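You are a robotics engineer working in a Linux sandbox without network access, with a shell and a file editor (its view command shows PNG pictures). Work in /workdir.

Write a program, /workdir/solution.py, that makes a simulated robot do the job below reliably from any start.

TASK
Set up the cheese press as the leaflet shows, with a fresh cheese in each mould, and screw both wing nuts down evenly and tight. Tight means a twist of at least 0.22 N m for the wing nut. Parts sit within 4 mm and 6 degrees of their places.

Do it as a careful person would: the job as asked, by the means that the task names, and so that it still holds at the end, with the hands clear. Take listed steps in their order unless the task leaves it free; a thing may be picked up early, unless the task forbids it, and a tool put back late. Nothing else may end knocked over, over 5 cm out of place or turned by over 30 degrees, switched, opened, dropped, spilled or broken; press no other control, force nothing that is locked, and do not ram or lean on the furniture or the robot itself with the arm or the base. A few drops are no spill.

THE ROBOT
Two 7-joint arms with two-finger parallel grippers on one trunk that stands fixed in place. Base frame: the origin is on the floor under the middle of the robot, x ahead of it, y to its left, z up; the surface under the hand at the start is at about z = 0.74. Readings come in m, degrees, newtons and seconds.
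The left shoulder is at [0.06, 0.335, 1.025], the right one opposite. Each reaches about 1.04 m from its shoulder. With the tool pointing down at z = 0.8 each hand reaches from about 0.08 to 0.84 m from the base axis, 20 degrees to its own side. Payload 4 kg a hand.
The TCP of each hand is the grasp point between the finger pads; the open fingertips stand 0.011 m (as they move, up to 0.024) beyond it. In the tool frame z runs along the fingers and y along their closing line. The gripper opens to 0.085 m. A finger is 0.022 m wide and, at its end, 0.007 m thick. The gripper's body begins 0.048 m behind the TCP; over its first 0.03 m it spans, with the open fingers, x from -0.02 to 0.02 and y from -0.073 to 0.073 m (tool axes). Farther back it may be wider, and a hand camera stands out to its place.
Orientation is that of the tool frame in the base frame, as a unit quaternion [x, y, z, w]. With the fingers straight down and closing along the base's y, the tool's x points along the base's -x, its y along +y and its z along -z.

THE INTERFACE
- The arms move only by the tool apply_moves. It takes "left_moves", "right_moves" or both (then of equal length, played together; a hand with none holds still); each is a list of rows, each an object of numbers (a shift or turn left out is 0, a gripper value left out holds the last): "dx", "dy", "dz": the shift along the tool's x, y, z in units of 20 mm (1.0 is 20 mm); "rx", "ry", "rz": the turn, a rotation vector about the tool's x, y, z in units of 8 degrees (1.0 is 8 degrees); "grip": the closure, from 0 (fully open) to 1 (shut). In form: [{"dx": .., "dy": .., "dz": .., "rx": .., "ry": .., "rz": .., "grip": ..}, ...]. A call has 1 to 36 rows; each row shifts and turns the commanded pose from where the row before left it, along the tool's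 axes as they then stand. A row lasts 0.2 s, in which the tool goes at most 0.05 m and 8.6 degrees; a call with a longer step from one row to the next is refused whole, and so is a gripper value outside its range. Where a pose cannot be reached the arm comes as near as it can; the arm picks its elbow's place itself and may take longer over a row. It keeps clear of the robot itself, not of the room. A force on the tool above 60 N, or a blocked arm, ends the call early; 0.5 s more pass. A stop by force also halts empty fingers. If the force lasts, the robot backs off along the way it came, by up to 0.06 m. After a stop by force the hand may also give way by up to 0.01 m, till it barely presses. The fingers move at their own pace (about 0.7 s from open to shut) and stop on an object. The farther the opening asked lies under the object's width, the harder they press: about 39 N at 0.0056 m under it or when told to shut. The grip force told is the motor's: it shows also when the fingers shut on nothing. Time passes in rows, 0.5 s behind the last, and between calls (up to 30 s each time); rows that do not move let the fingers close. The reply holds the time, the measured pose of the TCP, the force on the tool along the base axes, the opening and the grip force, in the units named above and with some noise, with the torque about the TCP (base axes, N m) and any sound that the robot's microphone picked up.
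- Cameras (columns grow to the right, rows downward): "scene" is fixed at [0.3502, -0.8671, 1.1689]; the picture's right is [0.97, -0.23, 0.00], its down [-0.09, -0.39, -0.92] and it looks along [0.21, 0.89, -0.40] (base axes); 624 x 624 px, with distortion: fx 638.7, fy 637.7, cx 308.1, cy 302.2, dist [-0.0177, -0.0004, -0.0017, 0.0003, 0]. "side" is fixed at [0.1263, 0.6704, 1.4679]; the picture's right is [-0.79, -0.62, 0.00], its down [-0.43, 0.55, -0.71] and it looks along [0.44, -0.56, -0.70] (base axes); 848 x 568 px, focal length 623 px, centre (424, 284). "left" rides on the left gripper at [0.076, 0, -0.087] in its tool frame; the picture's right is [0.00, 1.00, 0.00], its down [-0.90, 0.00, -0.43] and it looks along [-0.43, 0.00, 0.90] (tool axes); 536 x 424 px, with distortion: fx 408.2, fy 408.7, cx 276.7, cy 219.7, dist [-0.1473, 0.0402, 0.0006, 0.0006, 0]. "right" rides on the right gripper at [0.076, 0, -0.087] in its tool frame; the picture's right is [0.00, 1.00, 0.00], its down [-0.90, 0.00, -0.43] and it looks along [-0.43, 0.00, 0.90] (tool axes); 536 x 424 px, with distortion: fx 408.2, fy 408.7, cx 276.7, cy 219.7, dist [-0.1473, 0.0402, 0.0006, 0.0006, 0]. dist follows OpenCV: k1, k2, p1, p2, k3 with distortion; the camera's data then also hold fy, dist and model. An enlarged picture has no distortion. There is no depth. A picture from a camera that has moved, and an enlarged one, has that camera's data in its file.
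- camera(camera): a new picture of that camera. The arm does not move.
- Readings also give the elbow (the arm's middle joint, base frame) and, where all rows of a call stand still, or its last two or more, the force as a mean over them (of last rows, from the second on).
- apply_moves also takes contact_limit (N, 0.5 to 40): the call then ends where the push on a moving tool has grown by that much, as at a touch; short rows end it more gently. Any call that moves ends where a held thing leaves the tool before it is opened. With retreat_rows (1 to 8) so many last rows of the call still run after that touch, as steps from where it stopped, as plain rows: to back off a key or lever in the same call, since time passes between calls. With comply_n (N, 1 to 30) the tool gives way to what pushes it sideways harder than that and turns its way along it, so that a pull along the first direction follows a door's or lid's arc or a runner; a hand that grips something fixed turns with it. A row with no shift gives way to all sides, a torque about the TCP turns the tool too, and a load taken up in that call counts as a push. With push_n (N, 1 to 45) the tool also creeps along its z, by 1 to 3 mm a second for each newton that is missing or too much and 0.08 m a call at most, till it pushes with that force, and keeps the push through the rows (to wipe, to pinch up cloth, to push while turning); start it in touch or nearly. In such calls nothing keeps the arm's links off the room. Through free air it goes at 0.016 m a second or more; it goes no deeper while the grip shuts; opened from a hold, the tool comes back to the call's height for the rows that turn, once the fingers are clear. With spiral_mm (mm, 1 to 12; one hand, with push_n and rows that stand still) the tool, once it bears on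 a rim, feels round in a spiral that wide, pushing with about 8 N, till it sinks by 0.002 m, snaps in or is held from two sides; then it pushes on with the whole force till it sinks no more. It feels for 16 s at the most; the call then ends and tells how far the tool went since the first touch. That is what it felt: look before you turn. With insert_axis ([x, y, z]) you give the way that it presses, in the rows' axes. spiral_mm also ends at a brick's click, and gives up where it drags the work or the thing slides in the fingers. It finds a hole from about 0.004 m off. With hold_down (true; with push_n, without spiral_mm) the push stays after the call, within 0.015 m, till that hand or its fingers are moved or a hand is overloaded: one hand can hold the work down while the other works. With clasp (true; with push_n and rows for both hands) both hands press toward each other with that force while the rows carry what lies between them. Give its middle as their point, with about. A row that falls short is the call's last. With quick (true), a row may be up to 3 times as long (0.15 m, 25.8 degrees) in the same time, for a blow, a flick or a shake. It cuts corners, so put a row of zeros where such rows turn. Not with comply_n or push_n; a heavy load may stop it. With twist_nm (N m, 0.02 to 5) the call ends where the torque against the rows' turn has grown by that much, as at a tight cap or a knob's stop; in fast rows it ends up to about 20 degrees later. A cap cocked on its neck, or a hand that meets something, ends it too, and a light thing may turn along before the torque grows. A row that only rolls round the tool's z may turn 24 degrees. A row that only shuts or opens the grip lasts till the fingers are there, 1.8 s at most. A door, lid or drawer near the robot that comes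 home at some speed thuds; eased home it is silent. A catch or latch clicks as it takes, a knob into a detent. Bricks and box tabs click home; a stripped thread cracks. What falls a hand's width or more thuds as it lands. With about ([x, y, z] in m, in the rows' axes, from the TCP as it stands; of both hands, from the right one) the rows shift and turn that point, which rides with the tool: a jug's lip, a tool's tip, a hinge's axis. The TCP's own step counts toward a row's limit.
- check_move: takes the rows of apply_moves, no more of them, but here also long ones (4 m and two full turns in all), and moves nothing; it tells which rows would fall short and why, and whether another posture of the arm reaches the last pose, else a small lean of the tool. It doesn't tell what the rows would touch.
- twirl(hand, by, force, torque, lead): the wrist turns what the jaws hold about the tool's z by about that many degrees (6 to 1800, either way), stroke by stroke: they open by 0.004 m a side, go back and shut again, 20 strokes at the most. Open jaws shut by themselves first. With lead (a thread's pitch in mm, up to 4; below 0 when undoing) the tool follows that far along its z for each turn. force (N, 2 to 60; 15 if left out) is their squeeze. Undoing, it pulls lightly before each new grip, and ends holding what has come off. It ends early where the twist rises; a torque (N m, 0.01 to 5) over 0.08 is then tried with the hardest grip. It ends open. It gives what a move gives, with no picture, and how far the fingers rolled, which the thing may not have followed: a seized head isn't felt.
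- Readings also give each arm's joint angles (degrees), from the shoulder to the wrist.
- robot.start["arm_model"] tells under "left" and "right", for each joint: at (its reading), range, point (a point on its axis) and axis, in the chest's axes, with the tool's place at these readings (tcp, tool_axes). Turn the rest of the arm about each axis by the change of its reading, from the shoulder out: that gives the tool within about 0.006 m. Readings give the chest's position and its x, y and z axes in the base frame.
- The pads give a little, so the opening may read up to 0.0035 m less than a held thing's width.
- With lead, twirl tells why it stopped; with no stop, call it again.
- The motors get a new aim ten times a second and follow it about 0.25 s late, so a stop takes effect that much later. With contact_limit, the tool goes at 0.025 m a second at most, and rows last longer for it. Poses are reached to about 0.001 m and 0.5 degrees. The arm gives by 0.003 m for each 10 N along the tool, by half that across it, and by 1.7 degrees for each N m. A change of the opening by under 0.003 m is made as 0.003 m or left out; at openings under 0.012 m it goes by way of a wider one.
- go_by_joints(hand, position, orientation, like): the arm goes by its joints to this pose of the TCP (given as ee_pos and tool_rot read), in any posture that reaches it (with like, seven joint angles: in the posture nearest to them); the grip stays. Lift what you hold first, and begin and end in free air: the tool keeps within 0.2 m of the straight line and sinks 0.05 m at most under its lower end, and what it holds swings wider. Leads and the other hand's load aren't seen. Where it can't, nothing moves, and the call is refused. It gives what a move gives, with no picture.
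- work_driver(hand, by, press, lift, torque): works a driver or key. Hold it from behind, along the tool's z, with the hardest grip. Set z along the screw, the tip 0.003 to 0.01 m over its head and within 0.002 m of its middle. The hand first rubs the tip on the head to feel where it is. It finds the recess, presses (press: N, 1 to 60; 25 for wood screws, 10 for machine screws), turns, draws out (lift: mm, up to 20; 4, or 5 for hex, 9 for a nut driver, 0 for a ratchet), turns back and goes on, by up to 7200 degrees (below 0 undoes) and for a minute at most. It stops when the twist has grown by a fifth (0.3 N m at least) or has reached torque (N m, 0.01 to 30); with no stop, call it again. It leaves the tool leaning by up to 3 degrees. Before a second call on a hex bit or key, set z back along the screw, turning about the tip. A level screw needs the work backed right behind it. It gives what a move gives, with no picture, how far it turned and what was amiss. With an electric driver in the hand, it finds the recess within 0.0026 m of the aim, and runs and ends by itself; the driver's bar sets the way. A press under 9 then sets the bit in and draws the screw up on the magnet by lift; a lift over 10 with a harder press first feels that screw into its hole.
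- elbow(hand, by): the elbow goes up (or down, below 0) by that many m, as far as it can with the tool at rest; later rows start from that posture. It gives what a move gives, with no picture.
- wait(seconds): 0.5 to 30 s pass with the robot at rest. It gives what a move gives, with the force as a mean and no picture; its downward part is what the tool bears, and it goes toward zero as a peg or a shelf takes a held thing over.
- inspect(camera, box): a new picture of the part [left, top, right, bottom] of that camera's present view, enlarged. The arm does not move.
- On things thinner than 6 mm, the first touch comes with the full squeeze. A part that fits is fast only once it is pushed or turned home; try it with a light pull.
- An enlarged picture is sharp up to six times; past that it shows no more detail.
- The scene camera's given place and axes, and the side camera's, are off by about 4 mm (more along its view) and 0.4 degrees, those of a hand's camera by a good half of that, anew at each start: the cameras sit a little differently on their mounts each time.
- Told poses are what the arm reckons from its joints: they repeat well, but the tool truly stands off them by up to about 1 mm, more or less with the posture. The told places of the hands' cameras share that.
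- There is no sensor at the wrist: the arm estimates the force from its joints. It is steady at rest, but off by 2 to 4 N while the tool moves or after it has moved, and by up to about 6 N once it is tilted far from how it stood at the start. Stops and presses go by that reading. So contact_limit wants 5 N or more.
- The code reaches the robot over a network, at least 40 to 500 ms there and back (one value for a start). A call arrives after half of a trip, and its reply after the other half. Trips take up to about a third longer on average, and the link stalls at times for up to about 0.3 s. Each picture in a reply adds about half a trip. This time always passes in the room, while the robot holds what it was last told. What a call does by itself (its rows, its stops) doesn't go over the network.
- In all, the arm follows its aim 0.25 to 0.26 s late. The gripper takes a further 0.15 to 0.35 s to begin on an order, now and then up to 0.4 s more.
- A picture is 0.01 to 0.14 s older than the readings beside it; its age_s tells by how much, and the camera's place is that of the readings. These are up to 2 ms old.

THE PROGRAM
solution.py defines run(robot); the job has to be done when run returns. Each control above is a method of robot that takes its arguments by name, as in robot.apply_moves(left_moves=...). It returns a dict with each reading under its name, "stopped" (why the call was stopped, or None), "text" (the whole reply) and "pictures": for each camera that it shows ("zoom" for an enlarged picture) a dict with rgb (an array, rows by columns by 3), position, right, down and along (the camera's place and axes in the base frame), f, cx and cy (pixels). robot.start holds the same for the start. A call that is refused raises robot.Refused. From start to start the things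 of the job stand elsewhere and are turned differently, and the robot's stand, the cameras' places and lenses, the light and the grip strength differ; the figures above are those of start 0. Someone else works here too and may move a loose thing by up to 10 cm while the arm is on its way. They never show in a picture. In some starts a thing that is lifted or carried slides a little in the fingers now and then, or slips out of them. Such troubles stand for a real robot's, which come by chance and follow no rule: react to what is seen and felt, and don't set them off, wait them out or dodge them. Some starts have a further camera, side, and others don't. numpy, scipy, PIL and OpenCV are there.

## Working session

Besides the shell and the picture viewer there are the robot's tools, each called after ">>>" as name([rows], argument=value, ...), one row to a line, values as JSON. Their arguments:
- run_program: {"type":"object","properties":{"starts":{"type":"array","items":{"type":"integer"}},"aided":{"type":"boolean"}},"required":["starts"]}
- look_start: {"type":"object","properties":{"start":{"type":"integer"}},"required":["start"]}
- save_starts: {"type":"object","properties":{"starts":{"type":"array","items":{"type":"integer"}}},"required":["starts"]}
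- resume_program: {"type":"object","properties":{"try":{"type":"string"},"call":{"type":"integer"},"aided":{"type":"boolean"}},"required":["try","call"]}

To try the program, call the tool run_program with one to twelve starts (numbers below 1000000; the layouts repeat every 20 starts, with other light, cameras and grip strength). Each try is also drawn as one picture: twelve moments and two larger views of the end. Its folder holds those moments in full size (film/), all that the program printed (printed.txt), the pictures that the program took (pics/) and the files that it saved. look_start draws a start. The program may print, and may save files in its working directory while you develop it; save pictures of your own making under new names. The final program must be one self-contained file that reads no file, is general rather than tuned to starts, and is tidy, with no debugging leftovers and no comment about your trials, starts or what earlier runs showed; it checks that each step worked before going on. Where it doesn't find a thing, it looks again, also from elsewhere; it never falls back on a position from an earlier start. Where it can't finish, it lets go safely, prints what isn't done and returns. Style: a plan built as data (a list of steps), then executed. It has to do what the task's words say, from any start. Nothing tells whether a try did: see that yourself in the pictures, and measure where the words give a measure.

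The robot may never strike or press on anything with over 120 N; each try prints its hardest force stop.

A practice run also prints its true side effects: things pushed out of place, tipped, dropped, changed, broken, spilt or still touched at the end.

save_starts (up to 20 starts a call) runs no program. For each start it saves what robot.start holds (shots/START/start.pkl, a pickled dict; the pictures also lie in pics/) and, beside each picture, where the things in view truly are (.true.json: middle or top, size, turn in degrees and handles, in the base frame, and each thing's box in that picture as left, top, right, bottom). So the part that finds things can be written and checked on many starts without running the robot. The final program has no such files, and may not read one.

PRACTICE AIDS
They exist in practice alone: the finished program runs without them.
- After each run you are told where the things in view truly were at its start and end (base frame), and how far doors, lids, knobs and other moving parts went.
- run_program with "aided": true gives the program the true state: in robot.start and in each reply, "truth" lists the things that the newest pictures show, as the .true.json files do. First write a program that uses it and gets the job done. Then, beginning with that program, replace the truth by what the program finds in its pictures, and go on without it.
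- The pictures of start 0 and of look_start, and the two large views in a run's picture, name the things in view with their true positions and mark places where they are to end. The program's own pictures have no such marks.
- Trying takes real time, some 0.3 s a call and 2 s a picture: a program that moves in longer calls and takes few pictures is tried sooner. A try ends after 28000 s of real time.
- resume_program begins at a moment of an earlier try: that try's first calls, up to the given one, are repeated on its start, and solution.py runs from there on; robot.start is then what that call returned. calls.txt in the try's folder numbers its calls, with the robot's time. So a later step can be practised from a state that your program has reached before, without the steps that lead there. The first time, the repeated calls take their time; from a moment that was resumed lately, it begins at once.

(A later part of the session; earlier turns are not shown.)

```bash
cd /workdir; cat src/c_vision.py; cat dev/u1.py
```

```text
# -------------------------------------------------------------------------------------- vision

Fit = namedtuple("Fit", "pose quality seen doubt")


def freedom(shifts=(), turns=(), lever=(0, 0, 0)):
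    """The ways a pose may be off, each at its full range: shifts, and turns about a point lever behind it."""
    rows = [(*shift, 0, 0, 0) for shift in shifts] + [(*np.cross(np.radians(turn), lever), *turn) for turn in turns]
    return np.array(rows, float)


def displaced(pose, twist):
    return pose.turned(twist[3:]).shifted(twist[:3])


def motions(free, levers):
    return free[:, None, :3] + np.cross(np.radians(free[:, None, 3:]), levers)


def doubt_of(shape, pose, free, firmness):
    """How far the shape's edges may be off, in the mean."""
    moves = motions(free, shape.edges[:, :3] @ pose.R.T)
    metric = np.einsum("inc,jnc->ij", moves, moves) / moves.shape[1]
    return np.sqrt(np.trace(np.linalg.solve(firmness + 3 * np.eye(len(free)), metric)))


def sample(image, pixels):
    shape = pixels.shape[:-1]
    pixels = pixels.astype(np.float32).reshape(shape[0], -1, 2)
    values = cv2.remap(image, pixels, None, cv2.INTER_LINEAR, borderMode=cv2.BORDER_REPLICATE)
    return values.reshape(shape + image.shape[2:])


def edge_field(image, floor):
    """Each pixel's edge as a vector at twice the angle of its normal, near unit length where it is clear."""
    dx, dy = (cv2.Sobel(image, -1, *order) / 8 for order in ((1, 0), (0, 1)))
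    xx, yy, xy = (dx * dx).sum(2), (dy * dy).sum(2), (dx * dy).sum(2)
    return np.dstack([xx - yy, 2 * xy]) / (xx + yy + floor ** 2)[..., None]


def doubled(normals):
    return np.c_[normals[:, 0] ** 2 - normals[:, 1] ** 2, 2 * normals[:, 0] * normals[:, 1]]


def camera_pose(picture):
    u, _, v = np.linalg.svd(np.c_[picture["right"], picture["down"], picture["along"]])
    return Pose(picture["position"], u @ v)


class Sight:
    """What the camera of a picture can see from a pose; screens are the (shape, pose) pairs in its way."""

    def __init__(self, picture, camera, screens=()):
        self.camera, self.screens = camera, list(screens)
        self.focal = np.array([picture["f"], picture.get("fy", picture["f"])])
        self.centre = np.array([picture["cx"], picture["cy"]]) - 0.5
        self.lens = picture.get("dist", np.zeros(5))
        self.size = np.array(picture["rgb"].shape[1::-1])

    def project(self, points):
        local = self.camera.local(points)
        flat = (local[..., :2] / np.maximum(local[..., 2:], 0.01)).clip(-1.3, 1.3)
        x, y = flat[..., 0], flat[..., 1]
        square = x * x + y * y
        k1, k2, p1, p2, k3 = self.lens
        bent = flat * (1 + square * (k1 + square * (k2 + square * k3)))[..., None]
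        bent += np.stack([2 * p1 * x * y + p2 * (square + 2 * x * x), p1 * (square + 2 * y * y) + 2 * p2 * x * y], -1)
        return bent * self.focal + self.centre

    def framed(self, pixels, margin=4):
        return ((pixels > margin) & (pixels < self.size - 1 - margin)).all(-1)

    def shows(self, points, screens=()):
        shown = self.framed(self.project(points))
        for shape, pose in [*self.screens, *screens]:
            if not shown.any():
                break
            ends, eye = pose.local(points[shown]), pose.local(self.camera.p)
            if shape.may_hide(ends, eye):
                shown[shown] = shape.depth_inside(ends, eye) < 0.0008
        return shown


class View(Sight):
    """A sight with its picture."""

    def __init__(self, picture, camera, screens=()):
        super().__init__(picture, camera, screens)
        self.rgb = cv2.GaussianBlur(picture["rgb"].astype(np.float32), (0, 0), 0.8)
        self.image = np.log(self.rgb + 40)
        self.floor = max(0.02, 3 * np.median(norm(cv2.Sobel(self.image, -1, 1, 0) / 8)))
        self.field = edge_field(self.image, 1.5 * self.floor)

    def colours(self):
        """The picture in the terms of a Colour: the many brown pixels give the table's own."""
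        logs = np.log(self.rgb + 8)
        colours = np.dstack([logs.mean(2), -np.diff(logs, axis=2)])
        brown = ((colours > (3.9, 0.08, 0.12)) & (colours < (5.4, 0.38, 0.55))).all(2)
        return colours - (np.median(colours[brown], 0) if brown.any() else 0)


def likeness(colours, colour):
    """From 0 to 1, how well colours match, allowing for the darker, warmer light in the shade."""
    off, shade = (colours - colour.mean) / colour.spread, np.array([-0.25, 0.1, 0.12]) / colour.spread
    distance = (off ** 2).sum(-1) - (off @ shade) ** 2 / (1 + shade @ shade)
    return (1 + distance / 6) ** -3.0


class Trace:
    """The visible edges of a posed shape in one view, and how they move in it with the pose."""

    def __init__(self, view, shape, pose, free, screens):
        points, tangents, weights = shape.outline(pose.local(view.camera.p))
        points, tangents = pose(points), tangents @ pose.R.T
        shown = view.shows(points, [(shape, pose), *screens])
        self.view, self.points, self.tangents, self.weights = view, points[shown], tangents[shown], weights[shown]
        self.origin, self.free = pose, free
        self.slack = np.hypot(0.7, 0.00025 * view.focal[0] / max(norm(view.camera.p - pose.p), 0.08))
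        self.place(pose)

    def place(self, pose):
        move = pose @ self.origin.inverse()
        points, project = move(self.points), self.view.project
        self.pixels = project(points)
        self.along = unit(project(points + self.tangents @ move.R.T * 1e-4) - self.pixels)
        self.normals = self.along[:, ::-1] * (1, -1)
        self.flow = (project(points + 0.01 * motions(self.free, points - pose.p)) - self.pixels) / 0.01
        self.slopes = (self.flow * self.normals).sum(2).T

    def firmness(self, shares=1.0):
        return (self.slopes.T * self.weights * shares) @ self.slopes / (3 * self.slack ** 2)

    def vote(self, steps, blur):
        """For each trial step in the free ways, the weight of the edges that land on an edge of the picture."""
        field = cv2.GaussianBlur(self.view.field, (0, 0), blur)
        keep = slice(None, None, len(self.weights) // 250 + 1)
        pixels = self.pixels[keep] + np.tensordot(steps, self.flow[:, keep], 1)
        return (sample(field, pixels) * doubled(self.normals[keep])).sum(2) @ self.weights[keep] * keep.step

    def match(self, window):
        """The distance in pixels from each edge to the nearest clear one in the picture, and how clear that is."""
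        offsets = np.arange(-2 * window - 1, 2 * window + 1.1, 0.5)
        across = self.pixels[:, None] + offsets[:, None] * self.normals[:, None]
        profile = sum(sample(self.view.image, across + t * self.along[:, None]) for t in (-2, -1, 0, 1, 2)) / 5
        step = norm(profile[:, 2:] - profile[:, :-2])
        left, middle, right = step[:, :-2], step[:, 1:-1], step[:, 2:]
        clear = middle ** 2 / (middle ** 2 + self.view.floor ** 2) * ((middle >= left) & (middle > right))
        clear *= np.sqrt(middle / (middle.max(1, keepdims=True) + 1e-9))
        best = (clear * np.exp(-0.5 * (offsets[2:-2] / window) ** 2)).argmax(1)
        at = np.arange(len(best)), best
        fraction = (left[at] - right[at]) / np.minimum(left[at] - 2 * middle[at] + right[at], -1e-9) / 2
        return offsets[2:-2][best] + 0.5 * fraction.clip(-1, 1), clear[at]


def trial_steps(slopes, weights):
    """A grid over the free ways, dense where they move the edges much, and its spacing in pixels."""
    strengths, ways = np.linalg.eigh((slopes.T * weights) @ slopes / weights.sum())
    spans, spacing = np.sqrt(strengths.clip(0)), 1.0
    while np.prod(2 * np.round(spans / spacing) + 1) > 4000:
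        spacing *= 1.2
    counts = np.round(spans / spacing).astype(int)
    axes = [np.arange(-n, n + 1) / max(n, 1) for n in counts]
    return np.stack(np.meshgrid(*axes), -1).reshape(-1, len(axes)) @ ways.T, spacing


def settle(views, shape, guess, free, screens, step, window):
    """Draws the shape's edges onto the pictures' edges, from the guess moved by step."""
    traces = [Trace(view, shape, displaced(guess, step @ free), free, screens) for view in views]
    traces = [trace for trace in traces if len(trace.weights)]
    if not traces:
        return Fit(guess, 0.0, 0.0, np.inf)
    for narrowing in (1.0, 0.7, 0.5, 0.3, 0.0, 0.0, 0.0):
        firmness, pull, hits = 0.0, -3.0 * step, 0.0
        for trace in traces:
            trace.place(displaced(guess, step @ free))
            width = max(trace.slack, narrowing * window)
            gaps, clear = trace.match(width + 0.5)
            shares = clear / (1 + (gaps / width / 1.5) ** 2) ** 2
            firmness += trace.firmness(shares)
            pull += (trace.slopes.T * trace.weights * shares) @ gaps / (3 * trace.slack ** 2)
            hits += (trace.weights * clear) @ np.exp(-0.5 * (gaps / trace.slack) ** 2)
        step = step + np.linalg.solve(firmness + 3 * np.eye(len(free)), pull)
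    seen = sum(trace.weights.sum() for trace in traces)
    return Fit(displaced(guess, step @ free), hits / (seen + 3), seen / shape.edges[:, 6].sum(),
               doubt_of(shape, guess, free, firmness))


def fit(views, shape, guess, free, screens=()):
    """The pose near the guess at which the shape's edges best match the views."""
    traces = [Trace(view, shape, guess, free, screens) for view in views]
    traces = [trace for trace in traces if len(trace.weights) > 5]
    if not traces:
        return Fit(guess, 0.0, 0.0, np.inf)
    steps, spacing = trial_steps(np.vstack([t.slopes for t in traces]), np.hstack([t.weights for t in traces]))
    votes = sum(trace.vote(steps, 0.6 * spacing) for trace in traces)
    views = [trace.view for trace in traces]
    fits = [settle(views, shape, guess, free, screens, 0 * steps[0], 3.0)]
    for _ in range(3):
        step = steps[votes.argmax()]
        fits.append(settle(views, shape, guess, free, screens, step, 1.5 * spacing + 1))
        votes[np.abs((steps - step) @ traces[0].slopes.T).mean(1) < spacing + 1] = -np.inf
    return max(fits, key=lambda found: found.quality)


def on_table(kind, rest, shift, turn):
    """The freedom of a part that rests on something level."""
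    return freedom([shift * X, shift * Y], [turn * Z] if kind.period or rest.tilt else [])


def anyhow(kind, pose, shift, turn):
    """The freedom of a part that lies on anything and at any tilt."""
    axes = pose.R.T[:3 if kind.period else 2]
    return freedom(shift * np.eye(3), turn * axes, -pose.R @ kind.shape.middle)


class Chart:
    """Pictures from above, redrawn on level planes, in which parts are searched all over."""

    CELL = 0.0025

    def __init__(self, views, low, high):
        self.views, self.low = views, np.array(low)
        axes = [np.arange(a, b, self.CELL) for a, b in zip(low, high)]
        self.grid = np.stack(np.meshgrid(*axes), -1)
        self.layers, self.planes = [], {}
        for view in views:
            u, v = np.meshgrid(*(np.arange(0, n, 4) for n in view.size))
            rays = np.dstack([(np.dstack([u, v]) - view.centre) / view.focal, np.ones(u.shape)]).reshape(-1, 3)
            ends = view.camera(rays * 0.25)
            free = view.shows(ends).reshape(u.shape) | ~view.framed(view.project(ends)).reshape(u.shape)
            free = cv2.resize(cv2.erode(free.astype(np.float32), np.ones((5, 5))), tuple(map(int, view.size)))
            self.layers.append(np.dstack([cv2.GaussianBlur(view.image, (0, 0), 0.6), view.colours(), free]))

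    def plane(self, z):
        """The edge field, the colours and what is seen at all, for things at height z."""
        if z not in self.planes:
            points = np.dstack([self.grid, np.full(self.grid.shape[:2], TABLE + z)])
            total = np.zeros(self.grid.shape[:2] + (6,), np.float32)
            for view, layer in zip(self.views, self.layers):
                pixels = view.project(points)
                inside = view.framed(pixels)
                if inside.any():
                    box = np.ix_(*(np.flatnonzero(inside.any(axis)) for axis in (1, 0)))
                    drawn = np.dstack([sample(part.copy(), pixels[box]) for part in (layer[..., :3], layer[..., 3:])])
                    weight = inside[box] * drawn[..., 6] / (0.1 + norm((pixels[box] - view.centre) / view.focal) ** 2)
                    field = edge_field(drawn[..., :3].copy(), 2.2 * view.floor)
                    total[box] += np.dstack([field, drawn[..., 3:6], np.ones(weight.shape)]) * weight[..., None]
            mean = total[..., :5] / np.maximum(total[..., 5:], 1e-6)
            self.planes[z] = cv2.GaussianBlur(mean[..., :2], (0, 0), 0.7), mean[..., 2:], total[..., 5] > 0.1
        return self.planes[z]

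    def gather(self, image, points, values):
        """At each cell, the sum over the points of their values times the image at their offset."""
        cells = np.round(points[:, :2] / self.CELL).astype(int)
        reach = np.abs(cells).max(0)
        stamp = np.zeros((2 * reach[1] + 1, 2 * reach[0] + 1, values.shape[1]), np.float32)
        np.add.at(stamp, tuple((cells + reach).T[::-1]), values)
        padded = cv2.copyMakeBorder(image, *map(int, reach[[1, 1, 0, 0]]), cv2.BORDER_CONSTANT)
        return cv2.matchTemplate(padded, stamp, cv2.TM_CCORR)

    def tints(self, kind, rest, raised):
        """The spots of a part's colours, each with the likeness to that colour at their height."""
        patches = [(colour, raised(np.array(colour.spots) * MM)) for colour in kind.colours]
        if rest in kind.tumbles:
            skin = raised(kind.shape.skin)
            patches = [(kind.colours[0], skin[skin[:, 2] >= np.quantile(skin[:, 2], 0.8)])]
        for colour, spots in patches[:1] if raised.p[2] > rest.p[2] else patches:
            _, colours, known = self.plane(np.round(spots[:, 2].mean() / 0.004) * 0.004)
            yield (likeness(colours, colour) * known).astype(np.float32), spots

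    def search(self, kind, rest, count, lift=0.0):
        """Places where the kind may rest in this way, so high over the table, with their scores."""
        tints = list(self.tints(kind, rest, rest.shifted(lift * Z)))
        rest = rest.shifted(lift * Z)
        points, tangents, weights = kind.shape.outline(rest.local(Z))
        shown = kind.shape.depth_inside(points, rest.local(Z)) < 0.0008
        points, tangents = rest(points), tangents @ rest.R.T
        shown &= (np.abs(tangents[:, 2]) < 0.6) & (weights >= 0.5) & (points[:, 2] < lift + 0.07)
        points, tangents, weights = points[shown], tangents[shown], weights[shown] / weights[shown].sum()
        heights = np.round(points[:, 2] / 0.004) * 0.004
        radius = norm(points[:, :2]).max()
        period = 360 if rest.tilt else kind.period
        yaws = np.arange(0, period, np.degrees(2.4 * self.CELL / radius)) if period else [0.0]
        if kind is LEAFLET:
            yaws = np.arange(-120, -59, 2.0)
        best, best_yaw = np.zeros(self.grid.shape[:2]), np.zeros(self.grid.shape[:2])
        for yaw in yaws:
            turn = Pose(R=spin(Z, yaw))
            stamps = -doubled(unit(turn(tangents)[:, :2])) * weights[:, None]
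            edges = sum(self.gather(self.plane(z)[0], turn(points[heights == z]), stamps[heights == z])
                        for z in np.unique(heights))
            tones = [self.gather(image, turn(spots), np.full((len(spots), 1), 1 / len(spots)))
                     for image, spots in tints]
            score = edges * np.prod(np.add(tones, 0.02), 0) ** (1 / len(tones))
            best_yaw[score > best] = yaw
            best = np.maximum(best, score)
        found = []
        for _ in range(count):
            cell = np.unravel_index(best.argmax(), best.shape)
            found.append((best[cell], Pose.flat(*self.grid[cell], TABLE, best_yaw[cell]) @ rest))
            best[norm(self.grid - self.grid[cell]) < min(radius, 0.03)] = 0
        return found
exec(open('/workdir/dev/fits.py').read())
import re
def survey_views(run,rounds=1):
    """views of the survey(s) of a run"""
    L=open(f'/workdir/runs/{run}/log.txt').read().split('\n'); offs=[(int(l.split()[0]),np.array(re.search(r'moved \((.*?)\)',l)[1].split(),float)/1000) for l in L if 'calibrate pads' in l]
    gap=np.argmax(np.diff([n for n,_ in offs]))+1; off={'left':np.mean([o for _,o in offs[:gap]][-2:],0),'right':np.mean([o for _,o in offs[gap:]][-2:],0)}
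    files=[x for x in sorted(glob.glob(f'/workdir/runs/{run}/pics/*.png'),key=lambda x:int(x.split('/')[-1].split('_')[0])) if '/000_' not in x and ('left' in x or 'right' in x)]
    told=Pose((.076,0,-.087),np.c_[(0,1,0),unit(np.array([-.9026,0,-.4305])),unit(np.array([-.4305,0,.9026]))]); views=[]
    for x in files:
        j=json.load(open(x[:-4]+'.json'))
        if abs(j['position'][2]-1.19)<.03 and j['along'][2]<-.97 and len(views)<8*rounds:
            p=dict(j,rgb=np.array(Image.open(x).convert('RGB'))); tool=camera_pose(p)@told.inverse()
            views.append(View(p,tool@told.shifted(-off['right' if 'right' in x else 'left']),[(finger_shape(FULL_OPENING),tool)]))
    return views
def layout(run):
    s=int(run.split('start')[1])%20; T={}
    for f in glob.glob(f'/workdir/shots/{s}/pics/*.true.json'):
        for t in json.load(open(f))['things']: T[t['name'],tuple(t['centre'])]=t
    return [t for t in T.values() if t['name'] in KIND]
if __name__=='__main__':
    run=sys.argv[1]; V=survey_views(run,3); T=[truepose(t) for t in layout(run) if t['name']=='follower']
    for r in range(3):
        views=V[8*r:8*r+8]; chart=Chart(views,CORNER,FAR_CORNER)
        for score,guess in chart.search(FOLLOWER,UPRIGHT,6):
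            F=fit(views,FOLLOWER.shape,guess,on_table(FOLLOWER,UPRIGHT,.006,6)); print(r,guess.p,'score %.3f q %.2f -> %.2f'%(score,F.quality,np.sqrt(score*F.quality)),'TRUE'*int(min(norm(F.pose.p-t.p) for t in T)<.01))
        for t in T:
            for c in FOLLOWER.colours:
                sp=t(np.array(c.spots)*MM); cells_=np.round((sp[:,:2]-CORNER)/chart.CELL).astype(int); col=chart.plane(np.round((sp[:,2].mean()-TABLE)/.004)*.004)[1][cells_[:,1],cells_[:,0]]
                print('   ',t.p,col.mean(0),'likeness %.2f'%likeness(col,c).mean())
```

```bash
cd /workdir; cat src/h_job.py
```

```text
# -------------------------------------------------------------------------------------- the job

# Where a part belongs: on which side, at which place in which part's frame, and by which parts it is aimed.
Seat = namedtuple("Seat", "kind side support at guides floors entry drop swing")

FORK, FORK_HEIGHT, FORK_PLAY, FORK_LEAD = 0.022, 0.007, 38.8, 12.0
WRIST_SWEEP = 135


class Job:
    """The steps of the job. After a Trouble, each can be taken up again from the state that it left."""

    def __init__(self, robot):
        self.pilot = Pilot(robot)
        self.room, self.hands = self.pilot.room, self.pilot.hands
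        self.failures, self.misses = [], 0

    def planner(self, thing):
        return Planner(self.room, self.hands, thing, self.failures)

    def take_stock(self):
        for hand in self.hands:
            hand.rise(max(0, 1.09 - hand.aim.p[2]), 0.03)
            hand.calibrate()
        missing = self.pilot.search([thing for thing in self.room.things if not thing.pose])
        names = [thing.kind.name for thing in missing if thing.kind is not LEAFLET]
        if names:
            raise GiveUp("nowhere to be seen: " + ", ".join(names))
        self.room.add_rods()

    # ---- picking up

    def choose(self, seat):
        """The next carry toward the seat: of a part that is in the way, or else of the one that is easiest."""
        carries = [self.planner(thing).next_carry(self.goal_of(seat))
                   for thing in self.room.loose(seat.kind) if thing.pose]
        if not any(carries):
            raise GiveUp(f"no hand can get at the {seat.kind.name}")
        return min(filter(None, carries), key=lambda carry: (carry.thing.last_seen is None, carry.cost))

    def pick_up(self, carry):
        """Takes the part, unless a close look shows it too far off for the grip that was planned."""
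        hand, thing, grip, jaws = carry.hand, carry.thing, carry.grip, carry.grip.jaws
        rest, tool = thing.rest, carry.pick @ grip.tool
        self.failures.append(tool)
        vantage = self.pilot.vantage(hand, tool.shifted(APPROACH * Z), [thing], OVER_PARTS, jaws.opening)
        self.pilot.travel(hand, vantage, jaws.opening)
        if thing.awry:
            self.pilot.examine([hand.look()[0]], thing)
        else:
            self.pilot.locate([hand.look()[0]], thing, 0.007, 10)
        part = likest(thing.kind, thing.pose, carry.pick, rest)
        tool = part @ grip.tool
        if norm(part.p - carry.pick.p) > 0.007 or norm(turn_of(part.R.T @ carry.pick.R)) > 9:
            self.failures.pop()
            return False
        as_planned = thing.rest is rest or (thing.rest is NUT_LYING and rest is NUT_ROLLED)
        if not as_planned or not self.room.obstacles([thing]).allow(tool, jaws.opening):
            return False
        self.pilot.come_over(hand, tool)
        if hand.feel(tool, 8) > 0.002:
            raise Trouble(f"the fingers met something on their way to the {thing.kind.name}")
        if not hand.grasp(jaws):
            width = hand.opening
            hand.open_to(jaws.opening)
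            if width < jaws.width / 2:
                raise Missing(thing)
            raise Trouble(f"the fingers shut to {width / MM:.1f} mm on the {thing.kind.name}")
        hand.load = Load(thing, grip, grip.tool.inverse().shifted(hand.pose.local(tool.p) * (1, 0, 1)))
        thing.lose()
        self.failures.pop()
        hand.rise(APPROACH)
        return True

    # ---- putting down

    def goal_of(self, seat):
        support = self.room.part(seat.support, seat.side).pose
        return Goal(support @ Pose(seat.at), UPRIGHT, seat.entry, seat.drop, seat.swing, True)

    def line_up(self, hand, goal, seat):
        """Looks at the part and its seat together, from above each of the seat's floors, and corrects the goal."""
        turn, views = self.goal_of(seat).pose.inverse() @ goal.pose, []
        for floor in seat.floors:
            hover = resting_pose(goal, hand.load.pose).shifted((goal.entry + HOVER) * Z)
            guides = [self.room.nearest(kind, hover.p) for kind in seat.guides]
            self.pilot.travel(hand, self.pilot.vantage(hand, hover, guides, floor))
            view, tool = hand.look()
            if not self.pilot.check_hold(hand, view, tool):
                raise Trouble(f"the {seat.kind.name} is not made out between the fingers")
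            views.append(view)
            for guide in guides:
                self.pilot.locate(views, guide)
            goal = goal._replace(pose=self.goal_of(seat).pose @ turn)
        return goal

    def nudged(self, pose, hand):
        """After a miss, the aim is varied a little; the crossbar's about the rod that the camera sees."""
        if self.misses == 1:
            return pose
        if hand.load.thing.kind is BAR and self.misses < 4:
            rod = self.room.nearest(ROD_END, hand.pose(hand.mount.p))
            return pose.turned(0.45 * (-1) ** self.misses * Z, rod.pose.p)
        return pose.shifted(0.001 * spin(Z, 120 * self.misses)[:, 0])

    def lower(self, hand, goal):
        """Feels the part down into place and sees that it does not catch on an edge; gives the last view."""
        kind, rest = hand.load.thing.kind, resting_pose(goal, hand.load.pose)
        self.pilot.come_over(hand, rest)
        for height, allowed in [(goal.entry - 0.007, 0.003), (0, 0.006)] if goal.entry > 0.015 else [(0, 0.003)]:
            if hand.feel(rest.shifted((height - 0.0006) * Z)) > 0.0022 and kind in (WASHER, NUT):
                hand.wriggle()
                rod = self.room.nearest(ROD_END, goal.pose.p)
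                self.room.place(rod, rod.pose.shifted(level(hand.pose(hand.load.pose.p) - rod.pose.p)))
            view, tool = hand.look()
            self.pilot.check_hold(hand, view, tool)
            above = ((tool @ hand.load.pose)(kind.shape.skin) - goal.pose(kind.shape.skin))[:, 2] - goal.drop - height
            if above.max() > allowed:
                raise Trouble(f"the {kind.name} stays {above.max() / MM:.1f} mm above its place")
            if kind is BAR and self.pilot.off_the_rods(view, tool @ hand.load.pose):
                raise Trouble("the crossbar is not on both rods")
        return view

    def centre(self, hand, view, side):
        """Shifts the held part within its play toward its place over the base, so that the plays do not add up."""
        base = self.room.base
        found = fit([view], BASE.shape, base.pose, on_table(BASE, UPRIGHT, 0.005, 2), self.room.screens(base))
        off = level(found.pose(side * STACK * X) - hand.pose(hand.load.pose.p))
        if found.quality > CONVINCING and 0.001 < norm(off) < 0.007:
            centred = Pose(hand.pose.p + unit(off) * min(norm(off), 0.002), hand.aim.R)
            hand.rise(0.002)
            hand.feel(centred)

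    def let_go(self, hand, goal):
        thing, grip, held = hand.load
        pose = levelled(hand.pose @ held, goal.rest)
        thing.pose = pose.shifted((goal.pose.p[2] - pose.p[2]) * Z)
        thing.rest, hand.load = goal.rest, None
        hand.open_to(grip.jaws.release)
        hand.rise(0.03)
        return thing

    def set_down(self, hand, goal):
        """Puts the held part on the table; the hand makes up for a slide in the fingers if it has the room."""
        rest = resting_pose(goal, hand.load.grip.tool.inverse())
        self.failures.append(rest)
        self.pilot.travel(hand, rest.shifted((OVER_PARTS - TABLE) * Z))
        self.pilot.check_hold(hand, *hand.look())
        thing, grip, held = hand.load
        corrected = resting_pose(goal, held @ Pose(R=spin(Z, -turn_of(grip.tool.R @ held.R)[2])))
        if self.room.obstacles().allow(corrected, grip.jaws.release):
            rest = corrected
        rest = rest.shifted(-0.0006 * Z)
        self.pilot.come_over(hand, rest)
        if hand.feel(rest) > 0.003 and hand.feel(rest) > 0.012:
            raise Trouble(f"the {thing.kind.name} met something on its way down to the table")
        self.failures.pop()
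        self.let_go(hand, goal)

    def seated(self, thing, seat):
        """Counts a loose part to the press if it sits in the seat."""
        place = self.goal_of(seat).pose
        if not thing.pose or norm(level(thing.pose.p - place.p)) > 0.0045:
            return False
        turn = wrap(thing.pose.yaw - place.yaw, thing.kind.period) if thing.kind.period and not seat.swing else 0
        if not -0.006 < thing.pose.p[2] - place.p[2] < 0.003 or max(abs(turn), thing.pose.tilt) > 5:
            return False
        thing.pose = Pose.flat(*thing.pose.p[:2], place.p[2], likest(thing.kind, thing.pose, place).yaw)
        thing.rest, thing.awry = UPRIGHT, False
        self.room.add_to_press(thing)
        return True

    def confirm(self, hand, thing, seat):
        """Sees that the part which was let go sits in its place; if it seems not to, looks from another side too."""
        self.pilot.travel(hand, self.pilot.vantage(hand, hand.aim, [thing], TABLE))
        views, expected = [hand.look()[0]], thing.pose
        with contextlib.suppress(Missing):
            self.pilot.examine(views, thing)
            if self.seated(thing, seat):
                return
        thing.pose, thing.rest, thing.awry = expected, UPRIGHT, False
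        views.append(self.pilot.look_closely(thing, 130 if yaw_and_lean(hand.aim.R)[0] < 0 else 230))
        self.pilot.examine(views, thing)
        if not self.seated(thing, seat):
            raise Trouble(f"the {thing.kind.name} does not sit in its place")

    def fit_part(self, seat):
        """Brings a part to its seat, by way of the table if it has to be turned or to change hands."""
        for _ in range(10):
            hand = next((hand for hand in self.hands if hand.load), None)
            if hand:
                thing, grip, held = hand.load
                _, goal = self.planner(thing).best_goal(hand, grip, held, [self.goal_of(seat)])
                if not goal or self.misses >= 4:
                    goal = self.planner(thing).spot_for_load(hand)
            else:
                parts = self.room.loose(seat.kind)
                if self.pilot.search([thing for thing in parts if not thing.pose]):
                    raise GiveUp(f"a {seat.kind.name} is nowhere to be seen")
                if any(self.seated(thing, seat) for thing in parts):
                    return
                carry = self.choose(seat)
                hand, goal, self.misses = carry.hand, carry.goal, 0
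                if not self.pick_up(carry):
                    continue
            if not goal.fine:
                self.set_down(hand, goal)
                continue
            self.misses += 1
            goal = self.line_up(hand, goal, seat)
            view = self.lower(hand, goal._replace(pose=self.nudged(goal.pose, hand)))
            if seat.kind in (BOARD, MOULD, PUSHER):
                self.centre(hand, view, seat.side)
            if not seat.swing:
                return self.confirm(hand, self.let_go(hand, goal), seat)
            hand.screw_on(seat.swing)
            return self.room.add_to_press(self.let_go(hand, goal))
        raise Trouble(f"the {seat.kind.name} gets no nearer to its place")

    # ---- screwing down

    def fork_pose(self, hand, nut):
        """The nearly shut fingers astride the nut's wings, with room for a long turn of the wrist."""
        hub = nut.pose.p + (FORK_HEIGHT + 0.006) * Z
        poses = [hand.leaned(Pose(hub + (fingertip(FORK) - 0.006) * Z, pointing(nut.pose.yaw - FORK_LEAD + half)), hub)
                 for half in (0, 180)]
        return max(poses, key=lambda pose: (hand.heading(pose) - WRIST_SWEEP) % 360)

    def stroke(self, nut, degrees, pace, twist):
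        """Drives the nut round by at most so many degrees; gives the twist that stopped it (or 0) and the turn."""
        reach = {hand: norm(hand.arm(self.fork_pose(hand, nut))) for hand in self.hands}
        hand = min(self.hands, key=lambda hand: max(0.68, reach[hand]) + 0.001 * hand.parked)
        self.pilot.travel(hand, self.fork_pose(hand, nut).shifted(0.024 * Z), FORK)
        self.pilot.locate([hand.look()[0]], nut, 0.004, 25)
        fork = self.fork_pose(hand, nut)
        if hand.feel(fork) > 0.003:
            raise Trouble("the fingers do not get astride the wing nut")
        slack = FORK_PLAY - FORK_LEAD
        degrees = min(degrees, hand.heading(fork) + WRIST_SWEEP - slack)
        hand.play(hand.roll(slack - 6, 8))
        free = hand.torque[2]
        stopped = hand.play(hand.roll(degrees + 6, pace), twist_nm=twist)
        loaded = hand.torque[2]
        rolled = wrap(yaw_and_lean(fork.R)[0] - yaw_and_lean(hand.pose.R)[0] - 150) + 150
        turned = max(0, rolled - slack)
        nut.pose = nut.pose.turned(-turned * Z).shifted(-turned / 360 * THREAD_PITCH * Z)
        eased = hand.roll(-12, 6)
        hand.play(eased + hand.way(eased[-1], eased[-1].shifted(0.024 * Z), step=0.012))
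        return loaded - (free + hand.torque[2]) / 2 if stopped else 0.0, turned

    def run_down(self, side):
        """Spins a nut down to just above its washer."""
        nut, height = self.room.part(NUT, side), self.room.part(WASHER, side).pose.p[2] + 0.0046
        while (degrees := (nut.pose.p[2] - height) / THREAD_PITCH * 360) > 30:
            twist, _ = self.stroke(nut, degrees, 20, 0.6)
            if twist:
                raise Trouble("the wing nut met a twist on its way down")

    def tighten(self, degrees, pace, twist, give, times):
        """Drives the nuts by turns, till each has so many times borne most of the twist and given way only so far."""
        firm = {side: [] for side in BOTH}
        for _ in range(16):
            for side, twists in firm.items():
                borne, turned = self.stroke(self.room.part(NUT, side), degrees, pace, twist)
                if borne > 0.6 * twist and turned < give:
                    twists.append(borne)
            if all(len(twists) >= times for twists in firm.values()):
                return print("twist at the nuts: " + ", ".join(f"{max(twists):.2f} N m" for twists in firm.values()))
        raise GiveUp("the wing nuts do not get tight")

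    def stand_clear(self):
        for hand in self.hands:
            self.pilot.park(hand)

    # ---- when something goes wrong

    def recover(self, trouble):
        """Backs off from the work, and forgets what has turned out wrong."""
        for hand in self.hands:
            if hand.load and isinstance(trouble, Slipped):
                thing, grip, held = hand.load
                thing.lose((hand.pose @ held).p)
                hand.load = None
                hand.open_to(grip.jaws.opening)
            if isinstance(trouble, Short) and trouble.hand is hand:
                hand.unwind()
            elif hand.aim.p[2] < OVER_PRESS + 0.1 and not isinstance(trouble, Missing):
                hand.rise(0.04)
        if isinstance(trouble, Missing) and trouble.thing.fitted:
            self.pilot.find_press()
        elif isinstance(trouble, Missing):
            trouble.thing.lose()

    def perform(self, step, setbacks):
        trouble = None
        for _ in range(TRIES):
            try:
                if trouble:
                    self.recover(trouble)
                return step.action(self, *step.details)
            except setbacks as setback:
                trouble = setback
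                print(f"{step.words}: {trouble}")
        raise GiveUp(f"it went wrong {TRIES} times")

    def put_load_down(self):
        for hand in self.hands:
            if hand.load:
                self.set_down(hand, self.planner(hand.load.thing).spot_for_load(hand))
        self.stand_clear()


# ------------------------------------------------------------------------------------- the plan

Step = namedtuple("Step", "words action details")

TRIES = 12
SIDES = {-1: "right ", 0: "", 1: "left "}


def fittings(kind, sides, support, x, z, entry, guides=None, floors=(TABLE,), drop=0, swing=0):
    """The steps that fit a part on each side, with the lengths in millimetres."""
    guides = guides or [support]
    seats = [Seat(kind, side, support, (side * x * MM, 0, z * MM), guides, floors, entry * MM, drop * MM, swing)
             for side in sides]
    return [Step(f"fit the {SIDES[seat.side]}{kind.name}", Job.fit_part, [seat]) for seat in seats]


MIDDLE, BOTH = (0,), (-1, 1)
PLAN = [
    Step("find the parts", Job.take_stock, []),
    *fittings(PAN, MIDDLE, BASE, x=0, z=26, entry=8, floors=(OVER_PRESS, TABLE)),
    *fittings(BOARD, MIDDLE, PAN, x=0, z=4, entry=16),
    *fittings(MOULD, BOTH, BOARD, x=46, z=8, entry=5),
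    *fittings(CHEESE, BOTH, MOULD, x=0, z=0, entry=27, drop=23),
    *fittings(FOLLOWER, BOTH, MOULD, x=0, z=44, entry=6),
    *fittings(PUSHER, BOTH, FOLLOWER, x=0, z=12, entry=19),
    *fittings(BAR, MIDDLE, BASE, x=0, z=124, entry=34, guides=[BASE, ROD_END]),
    *fittings(WASHER, BOTH, ROD_END, x=0, z=-14, entry=8, drop=6, guides=[BAR, ROD_END]),
    *fittings(NUT, BOTH, ROD_END, x=0, z=-3.4, entry=4, swing=120, guides=[WASHER, ROD_END]),
    *[Step(f"run the {SIDES[side]}wing nut down", Job.run_down, [side]) for side in BOTH],
    Step("draw both nuts snug", Job.tighten, [100, 3, 0.35, 180, 1]),
    Step("tighten both nuts", Job.tighten, [40, 1.2, 0.62, 18, 2]),
    Step("take the hands away", Job.stand_clear, []),
]


def run(robot):
    job, setbacks = Job(robot), (Trouble, robot.Refused, ValueError, cv2.error)
    for number, step in enumerate(PLAN):
        try:
            job.perform(step, setbacks)
        except GiveUp as reason:
            print(f"Giving up: {reason}. Not done: " + "; ".join(left.words for left in PLAN[number:]))
            with contextlib.suppress(GiveUp):
                job.perform(Step("let go", Job.put_load_down, []), setbacks)
            return
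    print("The press is set up and both wing nuts are tight.")
```

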